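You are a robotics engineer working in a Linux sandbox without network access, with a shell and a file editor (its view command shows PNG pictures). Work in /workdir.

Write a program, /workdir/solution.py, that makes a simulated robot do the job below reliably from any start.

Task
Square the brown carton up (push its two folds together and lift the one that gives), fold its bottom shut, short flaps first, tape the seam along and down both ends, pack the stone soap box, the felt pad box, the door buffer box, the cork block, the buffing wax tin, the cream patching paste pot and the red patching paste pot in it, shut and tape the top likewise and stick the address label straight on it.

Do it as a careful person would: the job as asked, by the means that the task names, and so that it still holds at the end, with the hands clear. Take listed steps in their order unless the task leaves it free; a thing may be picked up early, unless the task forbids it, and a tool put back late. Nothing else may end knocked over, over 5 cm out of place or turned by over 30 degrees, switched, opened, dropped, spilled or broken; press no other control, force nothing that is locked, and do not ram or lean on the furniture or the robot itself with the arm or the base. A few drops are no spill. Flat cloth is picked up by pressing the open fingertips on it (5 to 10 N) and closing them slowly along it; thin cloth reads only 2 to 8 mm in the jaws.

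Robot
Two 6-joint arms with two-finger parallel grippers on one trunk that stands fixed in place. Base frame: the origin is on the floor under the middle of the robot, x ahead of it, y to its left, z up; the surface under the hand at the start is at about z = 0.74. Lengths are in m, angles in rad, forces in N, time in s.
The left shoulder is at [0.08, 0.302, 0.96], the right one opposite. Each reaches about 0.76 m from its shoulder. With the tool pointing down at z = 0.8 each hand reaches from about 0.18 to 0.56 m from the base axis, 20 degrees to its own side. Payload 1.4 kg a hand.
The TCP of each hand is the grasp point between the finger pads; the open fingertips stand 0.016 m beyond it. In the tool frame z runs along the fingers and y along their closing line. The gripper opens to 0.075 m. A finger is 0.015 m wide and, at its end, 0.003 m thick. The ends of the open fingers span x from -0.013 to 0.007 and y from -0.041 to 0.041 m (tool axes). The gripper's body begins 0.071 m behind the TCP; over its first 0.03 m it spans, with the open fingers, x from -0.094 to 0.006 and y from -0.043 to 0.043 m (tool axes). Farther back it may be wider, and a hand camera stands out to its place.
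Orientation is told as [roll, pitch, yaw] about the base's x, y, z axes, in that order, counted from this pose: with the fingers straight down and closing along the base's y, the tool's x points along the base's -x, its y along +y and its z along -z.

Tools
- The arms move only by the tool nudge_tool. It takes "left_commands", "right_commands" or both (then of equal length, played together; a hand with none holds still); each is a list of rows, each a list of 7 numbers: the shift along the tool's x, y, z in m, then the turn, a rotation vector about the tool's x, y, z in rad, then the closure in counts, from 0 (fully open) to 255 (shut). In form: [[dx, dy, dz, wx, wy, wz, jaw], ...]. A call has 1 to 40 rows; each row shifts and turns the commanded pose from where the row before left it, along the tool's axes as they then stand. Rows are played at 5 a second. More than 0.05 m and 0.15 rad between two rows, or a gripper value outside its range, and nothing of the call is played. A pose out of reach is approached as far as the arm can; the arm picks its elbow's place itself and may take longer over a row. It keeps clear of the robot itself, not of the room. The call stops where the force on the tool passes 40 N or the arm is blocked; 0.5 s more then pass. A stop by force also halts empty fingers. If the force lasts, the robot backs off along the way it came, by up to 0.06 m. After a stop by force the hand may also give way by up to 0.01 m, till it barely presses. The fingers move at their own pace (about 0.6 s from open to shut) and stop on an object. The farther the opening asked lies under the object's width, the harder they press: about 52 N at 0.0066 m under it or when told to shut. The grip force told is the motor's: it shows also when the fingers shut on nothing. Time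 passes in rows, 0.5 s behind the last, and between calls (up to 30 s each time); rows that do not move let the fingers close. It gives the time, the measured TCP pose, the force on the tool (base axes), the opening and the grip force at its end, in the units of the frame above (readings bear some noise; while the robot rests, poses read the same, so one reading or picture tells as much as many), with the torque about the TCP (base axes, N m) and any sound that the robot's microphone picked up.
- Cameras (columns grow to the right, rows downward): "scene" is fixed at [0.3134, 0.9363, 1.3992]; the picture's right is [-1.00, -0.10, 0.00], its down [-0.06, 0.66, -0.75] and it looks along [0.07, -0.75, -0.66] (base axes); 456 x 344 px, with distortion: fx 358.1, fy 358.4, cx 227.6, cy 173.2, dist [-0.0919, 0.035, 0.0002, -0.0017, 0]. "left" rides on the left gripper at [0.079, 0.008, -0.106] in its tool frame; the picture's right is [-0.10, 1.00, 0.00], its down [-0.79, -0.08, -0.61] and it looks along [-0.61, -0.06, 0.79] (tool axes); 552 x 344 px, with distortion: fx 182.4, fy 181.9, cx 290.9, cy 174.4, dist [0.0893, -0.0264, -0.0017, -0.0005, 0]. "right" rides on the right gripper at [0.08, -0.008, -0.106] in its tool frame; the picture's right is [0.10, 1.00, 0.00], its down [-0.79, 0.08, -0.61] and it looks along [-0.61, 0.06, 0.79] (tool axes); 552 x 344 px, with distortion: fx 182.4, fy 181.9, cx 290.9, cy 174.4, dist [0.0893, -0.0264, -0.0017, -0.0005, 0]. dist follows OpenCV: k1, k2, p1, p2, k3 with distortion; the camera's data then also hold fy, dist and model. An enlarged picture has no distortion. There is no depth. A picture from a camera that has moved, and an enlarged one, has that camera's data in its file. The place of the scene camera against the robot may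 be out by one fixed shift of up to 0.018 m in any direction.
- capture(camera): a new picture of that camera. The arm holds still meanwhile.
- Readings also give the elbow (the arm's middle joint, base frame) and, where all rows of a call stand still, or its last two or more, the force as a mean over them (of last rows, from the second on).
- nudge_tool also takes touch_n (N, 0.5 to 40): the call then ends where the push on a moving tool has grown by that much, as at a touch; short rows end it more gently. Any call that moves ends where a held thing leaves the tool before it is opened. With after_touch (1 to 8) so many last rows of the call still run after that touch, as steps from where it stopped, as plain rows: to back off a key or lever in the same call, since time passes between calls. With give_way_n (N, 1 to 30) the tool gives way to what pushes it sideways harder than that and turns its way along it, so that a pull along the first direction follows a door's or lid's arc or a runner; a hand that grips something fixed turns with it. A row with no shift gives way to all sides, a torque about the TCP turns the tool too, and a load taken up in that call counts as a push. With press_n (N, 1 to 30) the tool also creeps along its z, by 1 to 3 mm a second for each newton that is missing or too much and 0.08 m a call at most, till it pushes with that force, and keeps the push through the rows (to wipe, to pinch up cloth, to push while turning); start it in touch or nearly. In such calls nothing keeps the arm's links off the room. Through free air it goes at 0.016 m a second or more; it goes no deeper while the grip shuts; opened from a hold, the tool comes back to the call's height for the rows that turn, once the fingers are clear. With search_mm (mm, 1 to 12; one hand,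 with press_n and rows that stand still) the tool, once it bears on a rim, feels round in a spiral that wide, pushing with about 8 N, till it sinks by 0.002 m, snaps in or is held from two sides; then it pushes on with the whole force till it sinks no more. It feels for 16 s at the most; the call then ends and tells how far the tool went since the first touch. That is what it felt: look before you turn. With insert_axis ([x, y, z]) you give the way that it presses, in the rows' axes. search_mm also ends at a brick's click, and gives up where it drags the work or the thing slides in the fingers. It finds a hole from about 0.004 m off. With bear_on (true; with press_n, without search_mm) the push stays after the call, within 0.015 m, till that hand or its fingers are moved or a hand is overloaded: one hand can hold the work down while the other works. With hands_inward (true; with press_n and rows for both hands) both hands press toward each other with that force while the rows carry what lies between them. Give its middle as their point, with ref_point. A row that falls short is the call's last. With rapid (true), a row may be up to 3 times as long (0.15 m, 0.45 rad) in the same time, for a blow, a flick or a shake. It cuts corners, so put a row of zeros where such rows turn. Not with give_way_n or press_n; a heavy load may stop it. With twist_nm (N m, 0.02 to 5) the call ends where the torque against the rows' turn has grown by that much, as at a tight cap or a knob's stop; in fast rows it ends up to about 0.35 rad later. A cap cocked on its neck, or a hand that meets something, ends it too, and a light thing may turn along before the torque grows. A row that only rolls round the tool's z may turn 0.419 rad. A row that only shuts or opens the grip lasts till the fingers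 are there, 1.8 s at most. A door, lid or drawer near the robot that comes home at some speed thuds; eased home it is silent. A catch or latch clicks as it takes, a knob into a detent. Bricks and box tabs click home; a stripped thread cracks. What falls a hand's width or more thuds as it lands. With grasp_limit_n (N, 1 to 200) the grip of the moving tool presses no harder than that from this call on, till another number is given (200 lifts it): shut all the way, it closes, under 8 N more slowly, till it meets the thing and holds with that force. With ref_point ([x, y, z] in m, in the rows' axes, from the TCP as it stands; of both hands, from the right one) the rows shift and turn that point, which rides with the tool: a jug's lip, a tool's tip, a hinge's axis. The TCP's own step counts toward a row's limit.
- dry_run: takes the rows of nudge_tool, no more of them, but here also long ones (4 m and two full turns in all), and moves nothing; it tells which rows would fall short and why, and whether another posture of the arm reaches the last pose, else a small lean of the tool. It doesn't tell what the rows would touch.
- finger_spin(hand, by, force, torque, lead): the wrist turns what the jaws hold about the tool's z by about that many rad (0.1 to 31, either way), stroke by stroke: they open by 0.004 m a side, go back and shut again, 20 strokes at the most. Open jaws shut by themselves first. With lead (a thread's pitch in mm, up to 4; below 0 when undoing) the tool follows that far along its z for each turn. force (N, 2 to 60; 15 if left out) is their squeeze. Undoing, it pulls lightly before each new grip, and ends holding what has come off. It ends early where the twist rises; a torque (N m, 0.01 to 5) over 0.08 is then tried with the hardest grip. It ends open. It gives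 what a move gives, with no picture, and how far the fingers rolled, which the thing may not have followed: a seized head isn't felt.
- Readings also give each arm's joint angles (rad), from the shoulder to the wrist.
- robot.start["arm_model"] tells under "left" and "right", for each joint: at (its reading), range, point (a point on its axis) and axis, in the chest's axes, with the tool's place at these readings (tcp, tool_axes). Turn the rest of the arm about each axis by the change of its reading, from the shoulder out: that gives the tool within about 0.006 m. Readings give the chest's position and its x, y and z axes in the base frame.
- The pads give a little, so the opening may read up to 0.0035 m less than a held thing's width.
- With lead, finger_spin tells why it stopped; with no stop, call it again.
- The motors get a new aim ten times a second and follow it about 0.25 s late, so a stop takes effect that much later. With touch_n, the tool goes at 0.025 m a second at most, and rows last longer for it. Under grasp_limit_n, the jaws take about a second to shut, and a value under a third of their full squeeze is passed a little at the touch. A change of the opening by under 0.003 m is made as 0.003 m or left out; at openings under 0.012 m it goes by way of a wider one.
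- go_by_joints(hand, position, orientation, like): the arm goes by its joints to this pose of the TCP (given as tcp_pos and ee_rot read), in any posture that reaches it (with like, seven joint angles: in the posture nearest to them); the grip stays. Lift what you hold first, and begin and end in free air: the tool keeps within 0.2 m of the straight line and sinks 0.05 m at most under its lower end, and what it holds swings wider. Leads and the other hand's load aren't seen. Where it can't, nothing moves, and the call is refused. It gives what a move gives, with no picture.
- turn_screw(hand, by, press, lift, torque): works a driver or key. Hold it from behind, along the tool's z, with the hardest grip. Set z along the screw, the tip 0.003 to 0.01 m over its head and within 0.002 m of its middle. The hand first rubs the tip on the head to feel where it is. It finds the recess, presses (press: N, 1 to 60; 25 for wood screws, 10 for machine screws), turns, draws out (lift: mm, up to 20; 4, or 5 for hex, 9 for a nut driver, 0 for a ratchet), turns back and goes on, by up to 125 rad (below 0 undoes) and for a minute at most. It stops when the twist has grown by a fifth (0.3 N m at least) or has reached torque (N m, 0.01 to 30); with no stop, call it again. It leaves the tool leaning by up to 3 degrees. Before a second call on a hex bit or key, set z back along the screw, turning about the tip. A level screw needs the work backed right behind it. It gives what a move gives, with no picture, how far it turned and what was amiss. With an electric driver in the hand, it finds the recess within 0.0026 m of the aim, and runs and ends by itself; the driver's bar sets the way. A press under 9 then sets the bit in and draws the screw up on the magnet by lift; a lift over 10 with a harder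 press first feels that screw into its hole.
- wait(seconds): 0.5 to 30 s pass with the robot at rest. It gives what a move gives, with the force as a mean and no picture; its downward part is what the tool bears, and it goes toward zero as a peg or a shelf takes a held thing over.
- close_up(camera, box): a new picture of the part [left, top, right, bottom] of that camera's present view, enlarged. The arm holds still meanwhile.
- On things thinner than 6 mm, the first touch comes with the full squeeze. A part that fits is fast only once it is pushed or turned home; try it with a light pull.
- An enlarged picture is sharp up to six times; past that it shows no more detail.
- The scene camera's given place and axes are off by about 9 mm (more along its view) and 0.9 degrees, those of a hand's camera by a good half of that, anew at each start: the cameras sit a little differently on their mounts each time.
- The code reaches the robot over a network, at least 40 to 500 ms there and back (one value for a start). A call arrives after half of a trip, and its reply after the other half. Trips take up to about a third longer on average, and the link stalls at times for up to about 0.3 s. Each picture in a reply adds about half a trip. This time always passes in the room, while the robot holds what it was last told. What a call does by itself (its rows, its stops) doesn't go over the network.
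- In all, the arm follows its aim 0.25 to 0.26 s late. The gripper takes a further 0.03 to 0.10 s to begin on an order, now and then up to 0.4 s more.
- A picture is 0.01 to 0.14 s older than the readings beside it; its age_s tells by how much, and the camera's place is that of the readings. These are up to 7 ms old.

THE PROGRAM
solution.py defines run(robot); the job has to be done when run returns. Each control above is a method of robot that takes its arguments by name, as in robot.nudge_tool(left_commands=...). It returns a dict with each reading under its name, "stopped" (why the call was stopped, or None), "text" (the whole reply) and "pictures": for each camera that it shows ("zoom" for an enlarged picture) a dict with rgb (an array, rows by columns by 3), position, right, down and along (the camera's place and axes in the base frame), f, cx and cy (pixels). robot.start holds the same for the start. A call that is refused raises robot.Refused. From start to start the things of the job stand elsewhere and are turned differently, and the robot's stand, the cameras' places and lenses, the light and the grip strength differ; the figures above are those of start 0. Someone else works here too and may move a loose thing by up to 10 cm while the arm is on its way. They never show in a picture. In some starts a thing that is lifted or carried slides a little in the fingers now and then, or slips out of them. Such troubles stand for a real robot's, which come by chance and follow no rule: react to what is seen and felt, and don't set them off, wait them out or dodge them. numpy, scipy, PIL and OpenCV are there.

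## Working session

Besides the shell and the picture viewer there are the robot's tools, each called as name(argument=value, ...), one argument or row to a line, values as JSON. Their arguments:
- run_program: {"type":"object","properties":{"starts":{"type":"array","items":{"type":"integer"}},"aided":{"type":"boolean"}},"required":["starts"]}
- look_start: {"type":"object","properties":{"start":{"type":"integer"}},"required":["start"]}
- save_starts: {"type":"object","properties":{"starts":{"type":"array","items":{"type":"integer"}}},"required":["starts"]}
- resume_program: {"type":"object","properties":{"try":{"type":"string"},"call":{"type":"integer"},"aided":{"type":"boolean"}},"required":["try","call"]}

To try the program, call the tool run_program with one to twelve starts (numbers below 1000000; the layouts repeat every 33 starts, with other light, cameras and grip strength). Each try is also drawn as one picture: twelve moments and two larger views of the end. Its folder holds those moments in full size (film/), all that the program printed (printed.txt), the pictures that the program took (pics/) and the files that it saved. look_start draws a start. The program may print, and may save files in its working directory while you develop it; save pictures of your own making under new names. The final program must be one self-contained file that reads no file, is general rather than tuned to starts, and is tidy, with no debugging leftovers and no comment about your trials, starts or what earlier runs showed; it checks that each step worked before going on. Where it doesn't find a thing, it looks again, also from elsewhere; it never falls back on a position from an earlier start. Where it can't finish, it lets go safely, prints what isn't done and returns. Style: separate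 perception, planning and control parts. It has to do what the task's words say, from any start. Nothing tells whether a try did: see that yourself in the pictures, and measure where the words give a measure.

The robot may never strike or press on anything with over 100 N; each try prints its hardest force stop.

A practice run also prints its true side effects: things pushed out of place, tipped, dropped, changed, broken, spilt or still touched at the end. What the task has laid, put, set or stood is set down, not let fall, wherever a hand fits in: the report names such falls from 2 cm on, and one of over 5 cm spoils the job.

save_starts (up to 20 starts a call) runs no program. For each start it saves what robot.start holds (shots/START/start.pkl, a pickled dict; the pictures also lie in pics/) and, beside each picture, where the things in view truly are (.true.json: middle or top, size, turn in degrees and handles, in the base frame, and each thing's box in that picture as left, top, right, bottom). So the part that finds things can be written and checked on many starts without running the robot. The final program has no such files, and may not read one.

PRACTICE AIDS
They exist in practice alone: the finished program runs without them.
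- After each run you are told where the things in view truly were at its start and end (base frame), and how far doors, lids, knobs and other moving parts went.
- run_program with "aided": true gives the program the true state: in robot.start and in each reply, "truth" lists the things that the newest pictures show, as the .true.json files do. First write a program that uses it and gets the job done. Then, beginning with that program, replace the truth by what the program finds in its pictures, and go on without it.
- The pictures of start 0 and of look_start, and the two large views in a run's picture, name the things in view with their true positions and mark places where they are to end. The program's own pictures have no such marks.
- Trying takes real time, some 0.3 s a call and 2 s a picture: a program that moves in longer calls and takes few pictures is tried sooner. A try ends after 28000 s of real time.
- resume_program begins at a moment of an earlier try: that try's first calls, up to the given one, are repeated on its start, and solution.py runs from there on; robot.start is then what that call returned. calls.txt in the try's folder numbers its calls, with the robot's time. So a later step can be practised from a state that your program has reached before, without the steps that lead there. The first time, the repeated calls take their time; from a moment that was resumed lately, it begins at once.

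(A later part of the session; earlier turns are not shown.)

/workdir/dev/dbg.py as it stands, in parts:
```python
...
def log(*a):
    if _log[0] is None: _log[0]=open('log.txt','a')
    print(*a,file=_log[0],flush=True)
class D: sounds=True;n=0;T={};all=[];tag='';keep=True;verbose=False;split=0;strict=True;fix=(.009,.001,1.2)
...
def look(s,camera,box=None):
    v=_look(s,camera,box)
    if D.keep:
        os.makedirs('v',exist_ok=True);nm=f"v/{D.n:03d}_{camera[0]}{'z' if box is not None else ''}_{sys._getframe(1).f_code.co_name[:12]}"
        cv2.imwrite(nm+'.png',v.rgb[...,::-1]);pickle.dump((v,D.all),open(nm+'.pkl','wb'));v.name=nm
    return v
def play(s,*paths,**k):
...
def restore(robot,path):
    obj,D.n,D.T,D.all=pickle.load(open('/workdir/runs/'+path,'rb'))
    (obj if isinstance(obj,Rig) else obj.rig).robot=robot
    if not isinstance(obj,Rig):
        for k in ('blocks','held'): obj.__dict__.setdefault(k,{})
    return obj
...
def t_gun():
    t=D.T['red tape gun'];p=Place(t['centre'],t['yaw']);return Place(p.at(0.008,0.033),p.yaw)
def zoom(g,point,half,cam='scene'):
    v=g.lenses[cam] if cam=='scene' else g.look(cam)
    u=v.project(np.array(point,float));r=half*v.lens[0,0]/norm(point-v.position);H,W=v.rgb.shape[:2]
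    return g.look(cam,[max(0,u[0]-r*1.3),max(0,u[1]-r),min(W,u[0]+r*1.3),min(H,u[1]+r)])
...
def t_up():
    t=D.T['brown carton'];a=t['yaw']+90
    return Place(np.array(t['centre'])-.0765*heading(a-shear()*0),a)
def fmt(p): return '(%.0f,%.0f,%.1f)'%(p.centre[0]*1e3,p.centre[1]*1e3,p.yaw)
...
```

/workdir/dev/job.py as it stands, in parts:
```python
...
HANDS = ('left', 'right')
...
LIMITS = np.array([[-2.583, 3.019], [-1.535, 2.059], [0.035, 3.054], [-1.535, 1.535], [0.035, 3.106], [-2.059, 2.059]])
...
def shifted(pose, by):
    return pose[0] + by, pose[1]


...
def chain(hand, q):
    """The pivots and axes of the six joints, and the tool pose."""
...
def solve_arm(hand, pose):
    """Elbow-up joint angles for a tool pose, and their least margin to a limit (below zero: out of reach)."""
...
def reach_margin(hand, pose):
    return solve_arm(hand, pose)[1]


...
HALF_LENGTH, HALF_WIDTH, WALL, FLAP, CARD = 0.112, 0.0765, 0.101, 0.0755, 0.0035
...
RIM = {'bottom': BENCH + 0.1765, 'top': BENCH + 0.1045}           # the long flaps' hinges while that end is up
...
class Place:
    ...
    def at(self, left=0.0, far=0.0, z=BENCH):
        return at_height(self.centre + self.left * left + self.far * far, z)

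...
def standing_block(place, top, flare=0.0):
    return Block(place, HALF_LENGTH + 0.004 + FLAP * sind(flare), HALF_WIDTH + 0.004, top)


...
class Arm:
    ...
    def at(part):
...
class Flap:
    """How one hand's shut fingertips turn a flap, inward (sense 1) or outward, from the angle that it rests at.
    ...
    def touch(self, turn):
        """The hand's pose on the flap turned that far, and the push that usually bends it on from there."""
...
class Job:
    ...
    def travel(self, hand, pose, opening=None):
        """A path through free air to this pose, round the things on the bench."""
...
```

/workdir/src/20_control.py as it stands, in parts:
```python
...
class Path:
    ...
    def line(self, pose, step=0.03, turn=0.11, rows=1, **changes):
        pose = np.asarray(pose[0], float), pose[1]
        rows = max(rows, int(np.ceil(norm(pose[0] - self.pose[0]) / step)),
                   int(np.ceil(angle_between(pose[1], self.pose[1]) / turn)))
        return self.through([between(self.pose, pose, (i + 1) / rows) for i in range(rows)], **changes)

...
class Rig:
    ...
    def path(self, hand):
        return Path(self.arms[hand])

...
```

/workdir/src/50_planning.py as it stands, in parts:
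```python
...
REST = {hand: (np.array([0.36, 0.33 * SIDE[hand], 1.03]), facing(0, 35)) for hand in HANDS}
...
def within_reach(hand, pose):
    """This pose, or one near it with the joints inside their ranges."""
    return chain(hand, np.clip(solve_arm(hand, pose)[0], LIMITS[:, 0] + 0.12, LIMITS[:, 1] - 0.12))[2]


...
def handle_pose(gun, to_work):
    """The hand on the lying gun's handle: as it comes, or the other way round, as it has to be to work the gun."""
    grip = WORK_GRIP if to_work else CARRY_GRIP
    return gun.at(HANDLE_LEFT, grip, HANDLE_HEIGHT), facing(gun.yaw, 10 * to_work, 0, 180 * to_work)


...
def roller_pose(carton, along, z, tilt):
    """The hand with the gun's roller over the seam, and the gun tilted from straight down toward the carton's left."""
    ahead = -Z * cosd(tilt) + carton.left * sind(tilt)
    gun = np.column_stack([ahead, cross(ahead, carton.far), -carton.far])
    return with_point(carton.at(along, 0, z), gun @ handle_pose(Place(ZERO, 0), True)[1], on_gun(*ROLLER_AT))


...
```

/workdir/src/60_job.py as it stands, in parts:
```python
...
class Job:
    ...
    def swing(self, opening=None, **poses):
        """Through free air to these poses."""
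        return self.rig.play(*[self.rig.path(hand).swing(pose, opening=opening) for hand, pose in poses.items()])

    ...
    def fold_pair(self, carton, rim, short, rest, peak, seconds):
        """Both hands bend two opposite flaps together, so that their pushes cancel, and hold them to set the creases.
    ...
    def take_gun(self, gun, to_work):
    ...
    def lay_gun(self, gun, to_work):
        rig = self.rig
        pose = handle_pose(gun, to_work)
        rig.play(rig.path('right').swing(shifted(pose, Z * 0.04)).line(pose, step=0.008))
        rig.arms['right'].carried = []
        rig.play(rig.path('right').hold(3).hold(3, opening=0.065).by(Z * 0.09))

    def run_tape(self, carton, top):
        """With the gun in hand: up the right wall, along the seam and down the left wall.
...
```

```bash
cd /workdir && cat src/60_job* dev/dbg.py dev/build.py dev/dry.py dev/lg.sh
```

```text
# ======================================================================================================================
# The job
# ======================================================================================================================

class Job:
    def __init__(self, robot):
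        self.rig = Rig(robot)
        self.eyes = Eyes(self.rig)
        self.blocks, self.held = {}, {}

    def travel(self, hand, pose, opening=None):
        """A path through free air to this pose, round the things on the bench."""
        path = self.rig.path(hand)
        hull = hand_hull(max(path.opening, opening or 0, self.rig.width(hand)))
        if hand in self.held:
            hull = np.vstack([hull, self.held[hand]])
        for via in clear_way(hand, path.pose, pose, hull, list(self.blocks.values())):
            path.swing(via, opening=opening, push=ZERO)
        return path

    def swing(self, opening=None, **poses):
        """Through free air to these poses."""
        return self.rig.play(*[self.rig.path(hand).swing(pose, opening=opening) for hand, pose in poses.items()])

    def survey(self):
        rig = self.rig
        calibration = Calibration(rig.arms)
        for poses in SURVEY + SURVEY[:1]:
            rig.play(*[rig.path(hand).swing((pose[:3], facing(0, *pose[3:]))).hold() for hand, pose in zip(HANDS, poses)])
            for hand in HANDS:
                calibration.add(rig.look(hand))
                if sum(mark[0] == hand for mark in calibration.marks) < 4:
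                    calibration.add_fingers(rig.look(hand, FINGER_BOX))
        if calibration.solve() > 0.0015:
            raise Trouble("the hand cameras' pictures of the bench don't agree")
        for hand in HANDS:
            rig.arms[hand].goal = rig.pose(hand)
        self.eyes.overview = calibration.views

    def drag_flat(self, start, end):
        rig = self.rig
        ways = {hand: drag_way(hand, start, end) for hand in HANDS}
        self.swing(0, **{hand: shifted(ways[hand][0], Z * 0.08) for hand in HANDS})
        paths = []
        for hand, way in ways.items():
            path = rig.path(hand).line(shifted(way[0], Z * 0.012)).line(way[0], rows=2).hold(2, push=-Z * 5)
            for pose in way[1:]:
                path.line(pose, rows=1 + int(norm(end.centre - start.centre) / 0.1))
            paths.append(path.hold().hold(push=ZERO).by(Z * 0.06))
        rig.play(*paths)

    def push_folds(self, flat, rise):
        """Push the folds together and lift the right one half way. Returns its poses by angle, or None if it didn't give."""
        rig = self.rig
        stop = with_point(flat.at(FLAT_LEFT + 0.008, 0, BENCH), facing(flat.yaw, 0, -35), TIP + Y * 0.003)
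        beside = shifted(fold_way(flat, -FOLD_HEIGHT)(2), -flat.left * 0.014)

        def span():
            return norm(rig.tip('left') - rig.tip('right'))

        rig.play(rig.path('left').swing(shifted(stop, Z * 0.04), opening=0).line(stop, rows=4).hold(2, push=-Z * 3),
                 rig.path('right').swing(shifted(beside, Z * 0.04), opening=FOLD_OPENING).line(beside, rows=4)
                 .hold(2, push=-Z * 5))
        at_fold = fold_way(Place(flat.at(0.012), flat.yaw), np.clip(rig.miss('right')[2], -0.006, 0.004) - 0.0015 + rise)
        rig.play(rig.path('right').hold(push=ZERO).line(shifted(at_fold(2), -flat.left * 0.024), rows=2)
                 .by(flat.left * 0.004, rows=2))
        rig.settle('right', tolerance=0.001)
        rig.play(rig.path('right').line(shifted(at_fold(2), flat.left * 0.014), rows=8))
        rig.play(rig.path('left').hold(3, push=-Z * 2 - flat.left * 7),
                 rig.path('right').line(at_fold(2), rows=3, push=flat.left * 7))
        flat_span, gave = span(), False
        if rig.miss('right') @ flat.left < 0.009:
            left, right = rig.path('left'), rig.path('right')
            for angle, squeeze in ((2, 14), (2, 21), (3, 28), (4, 30), (6, 30), (8, 28), (10, 24), (12, 20), (14, 17),
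                                   (17, 14), (21, 11), (25, 9), (30, 8), (35, 7), (40, 7), (45, 7)):
                left.hold(push=-Z * 2 - flat.left * squeeze)
                right.through([at_fold(angle)], push=flat.left * squeeze - Z * np.interp(angle, [10, 40], [0, 2]))
            rig.play(left, right)
            gave = 0.014 < flat_span - span() < 0.04
        if gave:
            return at_fold
        rig.play(rig.path('left').hold(8, push=ZERO).by(flat.left * 0.01 + Z * 0.04),
                 rig.path('right').line(shifted(at_fold(4), -flat.left * 0.005), rows=8, push=ZERO).by(-flat.left * 0.02)
                 .by(Z * 0.04))
        return None

    def raise_walls(self, flat, at_fold):
        """Go on from half way, and hold the walls past square until their creases have set."""
        rig = self.rig
        left, right = rig.path('left'), rig.path('right')
        for angle in range(50, 95, 5):
            squeeze = np.interp(angle, [45, 60, 90], [6, 4, 2.5])
            left.hold(push=-Z * 2 - flat.left * squeeze)
            right.through([at_fold(angle)], push=flat.left * squeeze - Z * np.interp(angle, [40, 80], [2, 6]))
        rig.play(left, right)
        rig.play(rig.path('left').by(flat.left * 0.015 + Z * 0.01, rows=3, push=ZERO).by(flat.left * 0.06 + Z * 0.14))
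        rig.play(rig.path('right').through([at_fold(angle) for angle in np.linspace(95, OVERBEND, 10)], push=-Z * 4))
        rig.wait(15)
        right = rig.path('right').through([at_fold(angle) for angle in np.linspace(OVERBEND, 100, 8)], push=-Z * 2)
        rig.play(right.hold(2, push=ZERO).by(Z * 0.03 - flat.left * 0.02, step=0.012).swing(REST['right']))

    def clamp(self, steps, grip, squeeze=7.0):
        """Take the carton by its end walls between the fingertips of both hands, and move it through the steps."""
        rig = self.rig
        ways = clamp_ways(steps, grip)
        outward = {hand: steps[0][0].left * SIDE[hand] for hand in HANDS}
        rig.play(*[self.travel(hand, shifted(ways[hand][0], outward[hand] * 0.03 + Z * 0.05), 0)
                   .line(shifted(ways[hand][0], outward[hand] * 0.015)) for hand in HANDS])
        rig.settle(*HANDS)
        rig.play(*[rig.path(hand).line(ways[hand][0], rows=3).hold(4, push=-outward[hand] * squeeze) for hand in HANDS])
        paths = {hand: rig.path(hand) for hand in HANDS}
        for left, right, (_, tilt) in list(zip(ways['left'], ways['right'], steps))[1:]:
            inward = unit(right[0] + right[1] @ TIP - left[0] - left[1] @ TIP) * squeeze
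            down = Z * np.interp(tilt, [20, 35, 85, 90], [0, 1.5, 1.5, 0])
            paths['left'].through([left], push=inward - down)
            paths['right'].through([right], push=-inward - down)
        for hand, path in paths.items():
            path.hold(2).hold(3, push=ZERO).by(steps[-1][0].left * SIDE[hand] * 0.025, rows=3).by(Z * 0.06)
        rig.play(*paths.values())

    def stand_up(self, lying, end, height):
        """Take the lying carton by its upper long flap and stand it with that end up."""
        rig = self.rig
        way = stand_way(lying, end, height)
        self.blocks['carton'] = lying_block(lying)
        rig.play(self.travel('left', shifted(way[0], lying.left * 0.02 - lying.far * 0.06), 0.06)
                 .line(way[0], step=0.015)
                 .line(way[1], rows=3, opening=0.02).line(way[2], rows=4, opening=0), grasp_limit_n=30)
        path = rig.path('left')
        for pose in way[3:]:
            path.line(pose, step=0.02, turn=0.08)
        rig.play(path.hold(2, push=-Z * 2).hold(push=ZERO))
        rig.play(rig.path('left').hold(3, opening=0.04).line(backed(way[-1], 0.06), step=0.02), grasp_limit_n=FULL_GRIP)
        self.blocks['carton'] = standing_block(end, BENCH + height + FLAP)
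        rig.play(self.travel('left', REST['left']))

    def slide_by_flap(self, start, end, rim):
        """Move the standing carton by its near long flap."""
        rig = self.rig
        pose = flap_pinch(start, rim)
        rig.play(self.travel('left', backed(pose, 0.06), 0.06))
        rig.settle('left')
        rig.play(rig.path('left').line(pose, step=0.02).hold(4, opening=0), grasp_limit_n=40)
        path = rig.path('left')
        for part in np.linspace(0, 1, 5)[1:]:
            path.line(flap_pinch(start.toward(end, part), rim), step=0.015, turn=0.06)
        rig.play(path)
        rig.settle('left')
        rig.play(rig.path('left').hold(3, opening=0.03).line(backed(path.pose, 0.06), step=0.02), grasp_limit_n=FULL_GRIP)
        self.blocks['carton'] = standing_block(end, rim + FLAP)

    def fold_pair(self, carton, rim, short, rest, peak, seconds):
        """Both hands bend two opposite flaps together, so that their pushes cancel, and hold them to set the creases.

        The arms are much softer than the creases are even, so each push is adjusted to how far its flap has come."""
        rig = self.rig
        sense, last = np.sign(peak - rest), abs(peak - rest)
        flaps = {hand: Flap(hand, carton, rim, short, rest, sense) for hand in HANDS}
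        effort = {hand: 1.0 for hand in HANDS}

        def along(hand, turns, shares):
            path = rig.path(hand)
            for turn, share in zip(turns, shares):
                pose, push = flaps[hand].touch(turn)
                path.through([pose], push=push * share * effort[hand])
            return path

        first = {hand: shifted(flaps[hand].touch(0)[0], flaps[hand].outward * sense * 0.018) for hand in HANDS}
        rig.play(*[self.travel(hand, shifted(first[hand], Z * 0.045), 0).line(first[hand]) for hand in HANDS])
        rig.settle(*HANDS)
        rig.play(*[rig.path(hand).line(flaps[hand].touch(0)[0], rows=3) for hand in HANDS])
        aimed, target = 0, 20
        for _ in range(16):
            turns = np.linspace(aimed, target, int(abs(target - aimed) / 5) + 2)[1:]
            rig.play(*[along(hand, turns, np.ones(len(turns))) for hand in HANDS])
            aimed = target
            reached = {hand: flaps[hand].turn_at(rig.tip(hand), aimed) for hand in HANDS}
            behind = min(reached.values())
            if aimed == last and behind > last - (4 if peak > 120 else 10):
                break
            for hand in HANDS:
                effort[hand] = np.clip(effort[hand] + 0.012 * (aimed - reached[hand]), 0.5, 1.7)
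            target = np.clip(behind + (15 if behind < 45 else 28), aimed, last)
        rig.wait(seconds)
        turns = np.linspace(aimed, aimed - (70 if peak > 120 else 45), 10)[1:]
        rig.play(*[along(hand, turns, np.linspace(0.6, 0, 9) ** 2).by(Z * 0.06) for hand in HANDS])

    def pick(self, grasp, place):
        """Returns whether the good is in the hand."""
        rig = self.rig
        pose = grasp.taking(place)
        rig.play(self.travel('left', hover(pose), grasp.opening))
        rig.settle('left')
        rig.play(rig.path('left').line(pose, step=0.012))
        rig.settle('left', tolerance=0.003)
        rig.play(rig.path('left').hold(6, opening=0), grasp_limit_n=30)
        rig.arms['left'].carried = [(Z * GOOD_WEIGHT, TIP)]
        rig.play(rig.path('left').line(hover(hover(pose)), rows=5))
        del self.blocks[grasp.good.name]
        self.held['left'] = grasp.hull()
        return abs(rig.width('left') - grasp.span) < 0.007

    def set_down(self, grasp, place, pose):
        rig = self.rig
        rig.play(self.travel('left', hover(pose)))
        rig.settle('left')
        rig.arms['left'].carried = []
        rig.play(rig.path('left').line(shifted(pose, -Z * 0.001), step=0.008).hold(2).hold(3, opening=min(OPEN, grasp.span + 0.02))
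                 .line(hover(pose), step=0.015))
        del self.held['left']
        self.blocks[grasp.good.name] = grasp.good.block(place)

    def put_in(self, grasp, carton):
        rig = self.rig
        way = SLOTS[grasp.good].way(carton, grasp)
        rig.play(self.travel('left', way[0]).line(way[1], step=0.02))
        rig.settle('left')
        rig.arms['left'].carried = []
        path = rig.path('left')
        for pose in way[2:]:
            path.line(pose, step=0.01, turn=0.06)
        rig.play(path.hold(2))
        path = rig.path('left').hold(3, opening=grasp.span + 0.009).line(backed(way[-1], 0.02), rows=3)
        for pose in way[-3::-1]:
            path.line(pose, step=0.02)
        rig.play(path)
        del self.held['left']

    def take_gun(self, gun, to_work):
        rig = self.rig
        pose = handle_pose(gun, to_work)
        rig.play(rig.path('right').swing(shifted(pose, Z * 0.09), opening=0.065).line(shifted(pose, Z * 0.045)))
        rig.settle('right')
        rig.play(rig.path('right').line(pose, step=0.015).hold(3, opening=0))
        rig.arms['right'].carried = [(Z * GUN_WEIGHT, on_gun(-0.01, 0, to_work))]
        rig.play(rig.path('right').by(Z * 0.04, rows=5))

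    def lay_gun(self, gun, to_work):
        rig = self.rig
        pose = handle_pose(gun, to_work)
        rig.play(rig.path('right').swing(shifted(pose, Z * 0.04)).line(pose, step=0.008))
        rig.arms['right'].carried = []
        rig.play(rig.path('right').hold(3).hold(3, opening=0.065).by(Z * 0.09))

    def run_tape(self, carton, top):
        """With the gun in hand: up the right wall, along the seam and down the left wall.

        The tape only sticks where the roller bears on it, so the left hand holds the flaps down and the carton still."""
        rig = self.rig
        end = HALF_LENGTH + CARD / 2 + ROLLER
        rig.arms['right'].push_point = on_gun(*ROLLER_AT)

        def roll(*stations):
            """Through stations (along, height over the top, tilt, push along, push down). Returns where the roller is."""
            path = rig.path('right')
            for along, height, tilt, push, down in stations:
                path.line(roller_pose(carton, along, top + height, tilt), step=0.008, turn=0.06,
                          push=carton.left * push - Z * down)
            rig.play(path)
            position, axes = rig.pose('right')
            roller = position + axes @ on_gun(*ROLLER_AT)
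            return (roller - carton.centre) @ carton.left, roller[2] - top

        rig.play(self.travel('left', seam_pose(carton, 0.07, top + 0.07), 0.05),
                 self.travel('right', roller_pose(carton, -end - 0.03, top - TAIL, 0)))
        rig.settle(*HANDS)
        rig.play(rig.path('left').line(seam_pose(carton, 0.07, top + 0.04)).line(seam_pose(carton, 0.07, top), rows=8, push=-Z * 14))
        wall, _ = roll((-end, -TAIL, 0, 0, 0), (-end, -TAIL, 0, 3, 0), (-end, -TAIL, 0, 6, 0))
        wall, _ = roll((wall, -0.014, 0, 6, 0), (wall, -0.008, 0, 3, 0), (wall, -0.004, 0, 0.5, 0))
        _, level = roll((wall, 0.014, 0, 0, 0), (wall + 0.02, 0.015, 0, 0, 0), (wall + 0.02, ROLLER, 0, 0, 4),
                        (wall + 0.022, ROLLER, 0, 0.5, 8))
        _, level = roll((wall + 0.05, level, 0, 1, 9), (-0.03, level, 0, 1, 10))
        steady = steady_pose(carton, top)
        rig.play(rig.path('left').hold(3, push=ZERO).line(backed(rig.arms['left'].goal, 0.04), opening=0)
                 .swing(shifted(steady, Z * 0.04)).line(steady, rows=4).hold(5, push=-Z * 20))
        wall += 2 * end
        _, level = roll((0.03, level, -18, 0.5, 9), (wall - 0.035, level, FAR_TILT, 0.5, 8))
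        roll((wall - 0.016, level, FAR_TILT, 0, 6.5))
        roll((wall - 0.016, level, FAR_TILT, 0, 2), (wall - 0.016, level, FAR_TILT, 0, 0), (wall, level - 0.002, FAR_TILT, 0, 0),
             (wall + 0.002, level - 0.02, FAR_TILT, 0, 1))
        wall, _ = roll((wall, level - 0.02, FAR_TILT, -3, 1), (wall, level - 0.02, FAR_TILT, -6, 1))
        roll((wall, level - ROLLER - TAIL, FAR_TILT, -6, 1))
        roll((wall, level - ROLLER - TAIL, FAR_TILT, -2, 0), (wall + 0.01, level - ROLLER - TAIL, FAR_TILT, 0, 0))
        rig.play(rig.path('right').line(roller_pose(carton, wall + 0.01, top + 0.05, -15), step=0.015)
                 .line(roller_pose(carton, 0, top + 0.08, 0)))
        rig.play(rig.path('left').hold(3, push=ZERO).by(Z * 0.03).line(backed(shifted(steady, Z * 0.03), 0.06)))
        rig.arms['right'].push_point = TIP

import time,pickle,os,sys,json,traceback
import job
from job import *
np.set_printoptions(precision=4,suppress=True,linewidth=200)
_log=[None]
def log(*a):
    if _log[0] is None: _log[0]=open('log.txt','a')
    print(*a,file=_log[0],flush=True)
class D: sounds=True;n=0;T={};all=[];tag='';keep=True;verbose=False;split=0;strict=True;fix=(.009,.001,1.2)
_call=Rig.call;_look=Rig.look;_play=Rig.play
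def note(r):
    for t in r.get('truth',[]):
        t=dict(t)
        for k in ('centre','top'):
            if k in t: t[k]=(about_z(rad(D.fix[2]))@t[k]+[D.fix[0],D.fix[1],0]).round(4).tolist()
        if 'yaw' in t: t['yaw']+=D.fix[2]
        D.T[t['name'].replace('brown carton ','')]=dict(t,n=D.n)
    if 'truth' in r: D.all=r['truth']
def call(s,tool,**k):
    r=_call(s,tool,**k);D.n+=1;note(r)
    for l in r.get('text','').split('\n'):
        if l and ':' not in l[:45] and 'joints allow' not in l and tool not in('capture','close_up'): log(f'    #{D.n} NOTE',l)
    if r.get('heard') and D.sounds: log(f'    #{D.n} heard',r['heard'])
    return r
def look(s,camera,box=None):
    v=_look(s,camera,box)
    if D.keep:
        os.makedirs('v',exist_ok=True);nm=f"v/{D.n:03d}_{camera[0]}{'z' if box is not None else ''}_{sys._getframe(1).f_code.co_name[:12]}"
        cv2.imwrite(nm+'.png',v.rgb[...,::-1]);pickle.dump((v,D.all),open(nm+'.pkl','wb'));v.name=nm
    return v
def play(s,*paths,**k):
    for p in paths:
        m=min(reach_margin(p.hand,r[0]) for r in p.rows)
        if m<0: log('  !! margin',p.hand,round(m,2),[np.degrees(solve_arm(p.hand,r[0])[0]).round() for r in p.rows if reach_margin(p.hand,r[0])==m][0])
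        if m<-0.1 and D.strict: raise Exception('margin')
    fr=sys._getframe(1)
    n=max(len(p.rows) for p in paths)
    if D.split and n>D.split and fr.f_code.co_name!='swing':
        import copy
        for i in range(0,n,D.split):
            qs=[copy.copy(p) for p in paths]
            for q in qs: q.rows=q.rows[i:i+D.split] or q.rows[-1:]
            ok=_play(s,*qs,**k)
            if not ok or i+D.split>=n: break
            show(s,f' .{i+D.split}',[p.hand for p in paths])
    else: ok=_play(s,*paths,**k)
    if not ok: log(f'  STOP #{D.n} {fr.f_code.co_name}:{fr.f_lineno}',s.stop[:150])
    tag=fr.f_code.co_name
    for p in paths:
        a=s.arms[p.hand]
        if ok and not a.push.any():
            q=a.read_joints(s.reply);w,e=joint_torques(p.hand,q,a.loads())
            print(tag,p.hand,len(a.carried),*np.r_[q,solve_arm(p.hand,a.aim)[0]-q-e/MOTOR_STIFFNESS,a.lag,w].round(5),file=open('servo.txt','a'))
    if tag=='roll':
        L=fr.f_locals;p,R=s.pose('right');q=p+R@on_gun(*ROLLER_AT)-L['carton'].centre
        tag='roll %.0f %.0f %.0f'%(q@L['carton'].left*1e3,q@L['carton'].far*1e3,(q[2]+BENCH-L['top'])*1e3)
    if D.verbose: show(s,tag,[p.hand for p in paths],True)
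    if not ok and D.strict and 'left the tool' not in s.stop and 'touch_n' not in k: s.look('scene');raise Exception('stop')
    return ok
Rig.call=call;Rig.look=look;Rig.play=play
def state():
    o=[]
    for k,t in D.T.items():
        if t['n']>=D.n and 'now' in t and abs(t['now'])>2.5 and 'wall' not in k and not('bottom' in k and abs(t['now']-90)<1): o.append(f"{''.join(w[0] for w in k.split())}={t['now']:.0f}")
    if any(k.endswith('wall') and t['n']>=D.n for k,t in D.T.items()) and abs(shear())>3: o.append(f'W={90-shear():.1f}')
    t=D.T.get('brown carton')
    if t and t['n']>=D.n: o.append(f"|{[round(x*1000) for x in t['centre']]} y{t['yaw']:.0f} t{t['tilt']}")
    return ' '.join(sorted(o))
def show(g,tag='',hands=HANDS,st=True):
    o=f"#{D.n} t={g.reply['clock']:.0f} {tag}"
    for h in hands:
        p,R=g.pose(h)
        o+=f" {h[0].upper()}{(p*1000).round().astype(int).tolist()} e{(g.miss(h)*1000).round().astype(int).tolist()} F{np.round(g.reply[h+'_wrist_force']).astype(int).tolist()} w{g.width(h)*1000:.0f}"
    log((o+(' '+state() if st else '')).replace(', ',','))
def ckpt(obj,name):
    g=obj if isinstance(obj,Rig) else obj.rig
    rb,rp=g.robot,g.reply;g.robot=None;g.reply={k:v for k,v in rp.items() if k!='pictures'}
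    pickle.dump((obj,D.n,D.T,D.all),open(f'ck_{name}.pkl','wb'));g.robot,g.reply=rb,rp
    log('CKPT',name,'call',D.n,'t',rp['clock'])
def restore(robot,path):
    obj,D.n,D.T,D.all=pickle.load(open('/workdir/runs/'+path,'rb'))
    (obj if isinstance(obj,Rig) else obj.rig).robot=robot
    if not isinstance(obj,Rig):
        for k in ('blocks','held'): obj.__dict__.setdefault(k,{})
    return obj
def shear():
    ws=[(v['n'],v['now'] if 'back' not in k else 180-v['now']) for k,v in D.T.items() if k.endswith('wall')]
    return 90-max(ws)[1]
def t_flat():
    t=D.T['brown carton'];return Place(t['centre'],t['yaw']+90)
def t_lying():
    t=D.T['brown carton'];p=Place(t['centre'],wrap(t['yaw']+90,180));return Place(p.at(-0.0765*sind(shear())),p.yaw)
def t_stand():
    t=D.T['brown carton'];sh=shear();a=wrap(t['yaw']+90,180);fr=np.array(t['centre']);i=np.array(D.T['inside']['top'])
    s=np.sign((i-fr)@heading(a));return Place(fr+s*0.0765*heading(a-sh),a-sh/2)
def t_gun():
    t=D.T['red tape gun'];p=Place(t['centre'],t['yaw']);return Place(p.at(0.008,0.033),p.yaw)
def zoom(g,point,half,cam='scene'):
    v=g.lenses[cam] if cam=='scene' else g.look(cam)
    u=v.project(np.array(point,float));r=half*v.lens[0,0]/norm(point-v.position);H,W=v.rgb.shape[:2]
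    return g.look(cam,[max(0,u[0]-r*1.3),max(0,u[1]-r),min(W,u[0]+r*1.3),min(H,u[1]+r)])
def edge(c,d): return Place(c.at(0,d),c.yaw)
def t_up():
    t=D.T['brown carton'];a=t['yaw']+90
    return Place(np.array(t['centre'])-.0765*heading(a-shear()*0),a)
def fmt(p): return '(%.0f,%.0f,%.1f)'%(p.centre[0]*1e3,p.centre[1]*1e3,p.yaw)
def t_goods(T=None):
    out={}
    for t in (T or D.all):
        for g in GOODS[:5]:
            if t['name']==g.name: out[g]=t
    return out
def t_places(P):
    "update places of goods from the newest truth; pots by nearness"
    for t in D.all:
        g=next((g for g in GOODS if g.name==t['name']),None)
        if g is None and 'pot' not in t['name']: continue
        c=about_z(rad(D.fix[2]))@t['centre']+[D.fix[0],D.fix[1],0]
        if g is None:
            cand=[g for g in(CREAM_POT,RED_POT) if g in P]
            if not cand: continue
            g=min(cand,key=lambda g:norm((P[g].centre-c)[:2]))
            if norm((P[g].centre-c)[:2])>.06: continue
        if g in P: P[g]=Place(c,t['yaw']+D.fix[2]+90*(t['size'][0]<t['size'][1]))
def t_inside(c):
    o=[]
    for t in D.all:
        if any(w in t['name'] for w in('box','pot','tin','cork')):
            p=about_z(rad(D.fix[2]))@t['centre']+[D.fix[0],D.fix[1],0]-c.centre
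            if norm(p[:2])<.13: o.append('%s(%.0f,%.0f,%.0f y%.0f t%d)'%(t['name'][:4],p@c.left*1e3,p@c.far*1e3,(p[2]-t['size'][2]/2)*1e3,wrap(t['yaw']+D.fix[2]-c.yaw-90*(t['size'][0]>=t['size'][1]),180),t['tilt']))
    return ' '.join(o)
import glob,sys
src=''.join(open(f).read() for f in sorted(glob.glob('/workdir/src/*.py')))
open('/workdir/dev/job.py','w').write(src.rstrip()+'\n')
if 'final' in sys.argv: open('/workdir/solution.py','w').write(src.rstrip()+'\n')
from dbg import *
import dbg
from s_tape import full,body
class Dry: out=[];quiet=False
def dplay(s,*paths,**k):
    fr=sys._getframe(1);n=max(len(p.rows) for p in paths);o=''
    cur={h:s.arms[h] for h in HANDS};hh=9;bd=9
    for i in range(n):
        for p in paths:
            a=s.arms[p.hand];a.goal,a.opening,a.push=p.rows[min(i,len(p.rows)-1)]
        b=[full(h,cur[h].goal,hand_hull(cur[h].opening)) for h in HANDS]
        hh=min(hh,(cdist(b[0][0],b[1][0])-b[0][1][:,None]-b[1][1]).min());bd=min(bd,*[body(m[:-2],r[:-2]) for m,r in b])
    ms=[min(reach_margin(p.hand,r[0]) for r in p.rows) for p in paths]
    if not Dry.quiet or min(ms)<.03 or hh<.01 or bd<0: print(f'{fr.f_code.co_name}:{fr.f_lineno} rows {n}',*[f'{p.hand[0]} {m:.2f}' for p,m in zip(paths,ms)],'hands %.3f body %.3f'%(hh,bd),'  <<<' if min(ms)<.03 or hh<.01 or bd<0 else '')
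    return True
Rig.play=dplay;Rig.pose=lambda s,h:s.arms[h].goal;Rig.wait=lambda s,t:None;Rig.look=lambda *a,**k:None
def dry(path='052_start9/ck_short.pkl'):
    j=restore(None,path)
    for h in HANDS: j.rig.arms[h].goal=REST[h]
    return j
#!/bin/bash
for d in /workdir/runs/${1}_*; do [ $(ls -d /workdir/runs/${1}_* | wc -l) -gt 1 ] && echo "== $d"
cut -c1-${3:-190} $d/log.txt | uniq | head -${2:-70}; tail -8 $d/printed.txt 2>/dev/null| cut -c1-200; done
```

```bash
cd /workdir && tail -12 runs/078_start9/log.txt | cut -c1-400; tail -3 runs/078_start9/calls.txt | cut -c1-900; cat dev/s_tape.py | head -40
cd dev && cat > /tmp/t.py <<'E'
from dry import *
j=restore(None,'078_start9/ck_slid.pkl');g=j.rig
c=t_up();top=RIM['top'];print(fmt(c))
for h in HANDS:
    f=Flap(h,c,top,False,0,1)
    first=shifted(f.touch(0)[0],f.outward*.018)
    p=j.travel(h,shifted(first,Z*.045),0).line(first)
    print(h,np.degrees(solve_arm(h,g.arms[h].goal)[0]).round(),g.arms[h].goal[0])
    for r in p.rows: print('  ',r[0][0].round(3),np.degrees(solve_arm(h,r[0])[0]).round(),round(reach_margin(h,r[0]),2))
E
python3 /tmp/t.py 2>&1 || PYTHONPATH=. python3 /tmp/t.py
```

```text
(416,40,25.2) ston(-62,-38,7 y-3 t0) door(69,12,8 y-3 t0) cork(-58,35,7 y11 t0) patc(8,-37,37 y38 t5) patc(0,29,33 y74 t0)
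CKPT short call 341 t 733.3
#342 t=738 clamp L[353,164,810] e[-1,0,-3] F[1,2,2] w0 R[470,-85,813] e[-2,2,-1] F[2,-1,2] w0 ltf=92 rtf=89 |[486,73,792] y-65 t90
#343 t=739 settle L[354,164,811] e[1,-1,-3] F[3,0,0] w0 R[471,-88,812] e[-1,-1,-1] F[-9,-3,1] w0 ltf=92 rtf=89 |[486,73,792] y-65 t90
#344 t=740 settle L[354,165,810] e[0,1,-3] F[4,1,-3] w0 ltf=92 rtf=89 |[486,73,792] y-65 t90
#345 t=742 clamp L[365,145,818] e[5,-7,5] F[-8,8,1] w0 R[463,-70,812] e[-3,4,-2] F[10,-7,-1] w0 ltf=92 rtf=89 |[486,73,792] y-65 t90
#346 t=746 clamp L[323,59,875] e[3,0,1] F[0,0,-3] w0 R[554,-131,866] e[2,-1,-4] F[0,1,-2] w0 ltf=92 rtf=89 |[489,27,792] y-40 t90
(440,-32,50.2)
CKPT slid call 347 t 746.4
    #348 NOTE right hand out of reach, approached as far as the arm can: row 3 (row 3: the arm can't take that pose from this posture; short by 0.004 m and 0.0 rad)
  STOP #348 fold_pair:1282 out of reach: row 3 (row 3: the arm can't take that pose from this posture; short by 0.004 m and 0.0 rad)
#348 t=748 fold_pair L[303,85,926] e[0,0,0] F[-3,2,-2] w0 R[598,-205,860] e[0,0,0] F[-2,0,0] w0 ltf=92 rtf=89 |[489,27,792] y-40 t90
347 746.5 s capture
348 747.9 s nudge_tool
349 748.0 s capture
from dbg import *
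def hpose(gun,rev,gam):
    grip=-0.085 if rev else -0.10
    return gun.at(HANDLE_LEFT,grip,HANDLE_HEIGHT),facing(gun.yaw,gam,0,180*rev)
def gun_frame(c,al,z,t):
    ahead=-Z*cosd(t)+c.left*sind(t);up=-c.far;left=cross(up,ahead)
    Rg=np.column_stack([ahead,left,up]);o=c.at(al,0,z)-Rg@[ROLLER_AT[1],ROLLER_AT[0],0]
    return o,Rg
def rpose(c,al,z,t,rev,gam):
    o,Rg=gun_frame(c,al,z,t);p,R=hpose(Place(ZERO,0),rev,gam)
    return o+Rg@(p-Z*GUN_HEIGHT),Rg@R
GB=np.array([(0,0,0,.058),(-.08,-.027,0,.02),(-.11,-.027,0,.02),(-.14,-.027,0,.02),(-.175,-.027,0,.02),(.107,-.06,.015,.016),(.107,-.06,-.015,.016),(.07,-.045,0,.03)])
def full(hand,p,hull):
    m,r=arm_balls(hand,p,hull);pv=chain(hand,solve_arm(hand,p)[0])[0]
    return np.vstack([m,(pv[1]+pv[2]*3)/4,(pv[1]+pv[2])/2,pv[1]]),np.r_[r,.045,.045,.06]
def body(m,r):
    m,r=m[:-3],r[:-3]
    d=np.stack([m[:,0]-.14,np.abs(m[:,1])-.38,m[:,2]-.93],1);a=np.linalg.norm(np.maximum(d,0),axis=1)+np.minimum(d.max(1),0)-r
    b=np.hypot(m[:,0]+.03,m[:,1])-.06-r
    return min(a.min(),b.min())
H22=hand_hull(.022)
def path(top): 
    h=.114+.0115
    return [(-h,top-.055,0),(-h,top,0),(-.05,top+.011,-5),(.05,top+.011,-25),(.11,top+.011,-42),(h,top-.055,-42)]
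if __name__=='__main__':
  for rev,gam in((1,0),(1,-20),(1,15),(0,0),(0,20),(0,35),(0,50)):
    print('rev',rev,'gam',gam)
    for a in (15,30,45,60,75,90,105):
        row=[]
        for cx in (.42,.47,.52):
            for cy in (-.2,-.1,0,.1):
                c=Place([cx,cy],a);ms=[];bs=[]
                for top in (.918,.846):
                    for w in path(top):
                        p=rpose(c,*w,rev,gam);ms.append(reach_margin('right',p));bs.append(body(*full('right',p,H22)))
                row.append('  .  ' if min(ms)<0 else '%2d/%-2d'%(min(ms)*100,max(-9,min(bs)*100)))
            row.append('|')
        print('%4d'%a,*row)
Traceback (most recent call last):
  File "/tmp/t.py", line 1, in <module>
    from dry import *
ModuleNotFoundError: No module named 'dry'Traceback (most recent call last):
  File "/tmp/t.py", line 1, in <module>
    from dry import *
  File "/workdir/dev/dry.py", line 1, in <module>
    from dbg import *
  File "/workdir/dev/dbg.py", line 2, in <module>
    import job
  File "/workdir/dev/job.py", line 12, in <module>
    import cv2
ModuleNotFoundError: No module named 'cv2'
```

```bash
cd /workdir/dev && cp /tmp/t.py t.py && python3 t.py 2>&1 | head -60
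```

```text
(440,-32,50.2)
left [ 43.   1. 134.  17. 106.  88.] [0.3201 0.059  0.8736]
   [0.3   0.073 0.894] [ 44.  -6. 136.  23. 106.  88.] 0.52
   [0.279 0.088 0.914] [ 45. -14. 137.  30. 107.  89.] 0.5
   [0.297 0.087 0.923] [ 40. -13. 134.  28. 101.  78.] 0.7
   [0.315 0.087 0.931] [ 36. -11. 132.  26.  96.  67.] 0.76
   [0.332 0.086 0.94 ] [ 33.  -8. 129.  24.  92.  58.] 0.81
   [0.349 0.086 0.948] [ 30.  -6. 126.  23.  88.  49.] 0.86
   [0.366 0.085 0.956] [ 28.  -4. 123.  21.  84.  41.] 0.91
   [0.381 0.085 0.964] [ 26.  -3. 121.  20.  81.  33.] 0.95
   [0.397 0.084 0.972] [ 25.  -1. 118.  18.  78.  26.] 0.99
   [0.412 0.084 0.979] [ 24.   1. 116.  16.  75.  19.] 1.02
   [0.427 0.083 0.986] [ 23.   2. 114.  14.  72.  12.] 1.06
   [0.441 0.083 0.993] [ 22.   3. 113.  12.  70.   6.] 1.08
   [0.455 0.082 1.   ] [ 21.   5. 112.  10.  68.  -1.] 1.11
   [0.475 0.068 0.98 ] [ 22.  11. 109.   6.  69.  -0.] 1.15
   [0.496 0.054 0.96 ] [ 23.  17. 106.   2.  69.   0.] 1.17
   [0.496 0.054 0.938] [ 23.  19. 109.  -3.  69.   0.] 1.15
   [0.496 0.054 0.915] [ 23.  21. 112.  -7.  69.   0.] 1.1
right [  7.  59.  48.  62.  39. -52.] [ 0.5515 -0.1298  0.87  ]
   [ 0.566 -0.154  0.869] [  4.  62.  42.  66.  39. -56.] 0.16
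   [ 0.581 -0.179  0.867] [  2.  67.  35.  70.  39. -60.] 0.08
   [ 0.595 -0.203  0.866] [ -1.  77.  14.  81.  39. -65.] 0.0
   [ 0.562 -0.201  0.88 ] [ -1.  51.  61.  55.  40. -58.] 0.42
   [ 0.53  -0.2    0.895] [ -0.  39.  80.  43.  41. -52.] 0.68
   [ 0.497 -0.198  0.909] [ -0.  28.  95.  33.  42. -45.] 0.69
   [ 0.465 -0.196  0.924] [  0.  17. 108.  26.  43. -39.] 0.71
   [ 0.432 -0.194  0.938] [  0.   7. 118.  20.  44. -32.] 0.73
   [ 0.4   -0.192  0.953] [  1.  -4. 128.  16.  45. -26.] 0.75
   [ 0.389 -0.168  0.953] [  6.  -6. 130.  13.  49. -21.] 0.78
   [ 0.378 -0.144  0.953] [ 11.  -8. 133.   9.  52. -16.] 0.74
   [ 0.368 -0.119  0.953] [ 17. -10. 135.   5.  56. -11.] 0.7
   [ 0.368 -0.119  0.93 ] [ 17.  -7. 139.  -1.  56. -11.] 0.63
   [ 0.368 -0.119  0.908] [ 17.  -4. 142.  -7.  56. -11.] 0.58
```

```bash
cd /workdir && python3 - <<'E'
import re
p='src/50_planning.py';s=open(p).read()
s=s.replace("""    return chain(hand, np.clip(solve_arm(hand, pose)[0], LIMITS[:, 0] + 0.12, LIMITS[:, 1] - 0.12))[2]""",
"""    return chain(hand, np.clip(solve_arm(hand, pose)[0], LIMITS[:, 0] + [0.12, 0.12, 0.7, 0.12, 0.12, 0.12], LIMITS[:, 1] - 0.12))[2]""")
open(p,'w').write(s)
p='src/60_job.py';s=open(p).read()
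s=s.replace("if aimed == last and behind > last - (4 if peak > 120 else 10):","if aimed == last and behind > last - (6 if peak > 120 else 10):")
open(p,'w').write(s)
E
python3 dev/build.py
cat > solution.py <<'E'
import sys; sys.path.insert(0,'/workdir/dev')
from dbg import *
def run(robot):
    j=restore(robot,'078_start9/ck_slid.pkl');g=rig=j.rig
    D.verbose=True
    c=t_up();top=RIM['top']
    j.fold_pair(c,top,False,0,92,4);j.blocks['carton']=standing_block(c,top+.05)
    g.play(*[j.travel(h,REST[h]) for h in HANDS]);g.look('right');g.look('left');c=t_up();log(fmt(c));ckpt(j,'long')
    gun=t_gun();log('gun',fmt(gun));j.take_gun(gun,True)
    g.play(g.path('right').line(within_reach('right',shifted(g.arms['right'].goal,[-0.08,0,0.1]))).swing(roller_pose(c,-0.2,0.88,5)))
    g.look('scene');ckpt(j,'gun')
    j.run_tape(c,top+CARD/2);zoom(g,c.at(0,0,.85),.2);g.look('left');ckpt(j,'taped')
    g.play(g.path('right').swing(roller_pose(c,-0.15,.95,5)))
    g.play(g.path('right').swing(within_reach('right',shifted(handle_pose(gun,True),[-0.08,0,0.14]))))
    j.lay_gun(gun,True);j.blocks['carton']=standing_block(c,top+.005)
    g.play(*[j.travel(h,REST[h]) for h in HANDS]);g.look('right');g.look('left');ckpt(j,'laid')
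E
cd dev; cat > t.py <<'E'
from dry import *
import dbg
sys.path.insert(0,'..')
dbg.ckpt=lambda *a:None
src=open('../solution.py').read().replace("from dbg import *","").replace("restore(robot,","restore(None,")
ckpt=lambda *a:None;zoom=lambda *a:None;log=print
exec(src);run(None)
E
python3 t.py
```

```text
fold_pair:1282 rows 17 l 0.50 r 0.12 hands 0.192 body 0.044 
fold_pair:1284 rows 3 l 1.08 r 0.59 hands 0.156 body 0.114 
fold_pair:1288 rows 5 l 1.06 r 0.64 hands 0.115 body 0.124 
fold_pair:1288 rows 4 l 1.03 r 0.70 hands 0.084 body 0.137 
fold_pair:1288 rows 4 l 1.01 r 0.75 hands 0.059 body 0.147 
fold_pair:1288 rows 6 l 0.96 r 0.78 hands 0.031 body 0.156 
fold_pair:1288 rows 3 l 0.95 r 0.77 hands 0.026 body 0.157 
fold_pair:1299 rows 11 l 0.95 r 0.77 hands 0.026 body 0.152 
run:8 rows 9 l 0.66 r 0.66 hands 0.127 body 0.121 
(440,-32,50.2)
gun (519,-362,70.2)
take_gun:1345 rows 18 r 0.30 hands 0.479 body 0.149 
take_gun:1347 rows 7 r 0.46 hands 0.492 body 0.149 
take_gun:1349 rows 5 r 0.45 hands 0.492 body 0.149 
run:10 rows 27 r 0.34 hands 0.483 body 0.149 
run_tape:1377 rows 9 l 0.70 r 0.67 hands 0.178 body 0.122 
run_tape:1380 rows 9 l 1.05 hands 0.177 body 0.114 
roll:1372 rows 6 r 0.76 hands 0.154 body 0.114 
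roll:1372 rows 8 r 0.80 hands 0.156 body 0.114 
roll:1372 rows 8 r 0.80 hands 0.138 body 0.114 
roll:1372 rows 10 r 0.85 hands 0.073 body 0.114 
run_tape:1387 rows 25 l 0.30 hands 0.073 body 0.101 
roll:1372 rows 35 r 0.70 hands 0.105 body 0.065 
roll:1372 rows 3 r 0.74 hands 0.096 body 0.051 
roll:1372 rows 8 r 0.76 hands 0.088 body 0.038 
roll:1372 rows 2 r 0.76 hands 0.089 body 0.040 
roll:1372 rows 6 r 0.57 hands 0.086 body 0.029 
roll:1372 rows 3 r 0.57 hands 0.086 body 0.026 
run_tape:1397 rows 19 r 0.64 hands 0.092 body 0.038 
run_tape:1399 rows 8 l 0.24 hands 0.227 body 0.190 
run:13 rows 5 r 0.71 hands 0.271 body 0.190 
run:14 rows 22 r 0.34 hands 0.369 body 0.190 
lay_gun:1354 rows 10 r 0.39 hands 0.473 body 0.190 
lay_gun:1356 rows 9 r 0.30 hands 0.473 body 0.190 
run:16 rows 16 l 0.34 r 0.36 hands 0.478 body 0.140 
```

resume_program(
  try="runs/078_start9",
  call=347,
  aided=true,
)

```text
start 9: the program ran to its end; ended at 854 s after 47 calls; force stops 0; side effects: none; picture: runs/079_start9/film.png
truly, at the start (base frame, m): brown carton middle [0.498, -0.03, 0.742], turned -98.0 degrees; stone soap box middle [0.429, 0.272, 0.754], turned -140.0 degrees; brown carton inside top [0.454, -0.024, 0.818], turned -98.0 degrees; felt pad box middle [0.559, 0.254, 0.756], turned 136.0 degrees; door buffer box middle [0.51, 0.42, 0.752], turned 135.0 degrees; cork block middle [0.682, 0.232, 0.753], turned 36.0 degrees; buffing wax tin middle [0.374, 0.162, 0.755], turned 38.0 degrees; patching paste pot middle [0.417, 0.404, 0.76], turned 57.0 degrees; patching paste pot middle [0.702, 0.341, 0.76], turned -101.0 degrees; address label middle [0.611, -0.557, 0.815], turned -79.0 degrees; brown carton front bottom flap middle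 [0.41, -0.018, 0.742], turned to 0.0 degrees (shut 90.0, open 0.0); brown carton back bottom flap middle [0.389, -0.166, 0.751], turned to 0.0 degrees (shut 90.0, open 0.0); brown carton left bottom flap middle [0.419, 0.016, 0.748], turned to 0.0 degrees (shut 90.0, open 0.0); brown carton back wall middle [0.477, -0.179, 0.751], turned to 178.0 degrees (shut 90.0, open 0.0); brown carton left wall middle [0.503, 0.005, 0.748], turned to 2.0 degrees (shut 90.0, open 0.0); brown carton right wall middle [0.472, -0.214, 0.744], turned to 2.0 degrees (shut 90.0, open 0.0)
truly, at the end (base frame, m): brown carton middle [0.48, 0.016, 0.792], turned -41.0 degrees; address label middle [0.611, -0.557, 0.815], turned -79.0 degrees; red tape gun middle [0.507, -0.414, 0.769], turned 69.0 degrees; brown carton back top flap middle [0.409, -0.075, 0.843], turned to 90.2 degrees (shut 90.0, open 0.0); brown carton back wall middle [0.384, -0.104, 0.792], turned to 92.6 degrees (shut 90.0, open 0.0); brown carton right top flap middle [0.487, -0.093, 0.839], turned to 90.3 degrees (shut 90.0, open 0.0); brown carton right wall middle [0.516, -0.117, 0.792], turned to 87.4 degrees (shut 90.0, open 0.0); brown carton left top flap middle [0.377, 0.006, 0.838], turned to 91.8 degrees (shut 90.0, open 0.0); brown carton left wall middle [0.348, 0.029, 0.792], turned to 87.4 degrees (shut 90.0, open 0.0); brown carton front top flap middle [0.455, -0.013, 0.843], turned to 90.3 degrees (shut 90.0, open 0.0); brown carton back bottom flap middle [0.409, -0.075, 0.742], turned to 90.0 degrees (shut 90.0, open 0.0); label feeder middle [0.637, -0.552, 0.777], turned -79.0 degrees
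truly, parts that move: brown carton front bottom flap turns from 90 (shut) to 0 (open) degrees: 0 at the start, 0 to 90 on the way, 90 at the end; brown carton back bottom flap turns from 90 (shut) to 0 (open) degrees: 0 at the start, 0 to 90 on the way, 90 at the end; brown carton left bottom flap turns from 90 (shut) to 0 (open) degrees: 0 at the start, 0 to 0 on the way, 0 at the end; brown carton back wall turns from 90 (shut) to 0 (open) degrees: 178 at the start, 92.6 to 178 on the way, 92.6 at the end; brown carton left wall turns from 90 (shut) to 0 (open) degrees: 2 at the start, 2 to 87.4 on the way, 87.4 at the end; brown carton right wall turns from 90 (shut) to 0 (open) degrees: 2 at the start, 2 to 87.4 on the way, 87.4 at the end; brown carton left top flap turns from 90 (shut) to 0 (open) degrees: -53 at the start, -53 to 151 on the way, 91.8 at the end; brown carton right top flap turns from 90 (shut) to 0 (open) degrees: -48.8 at the start, -48.8 to 146.3 on the way, 90.3 at the end
```

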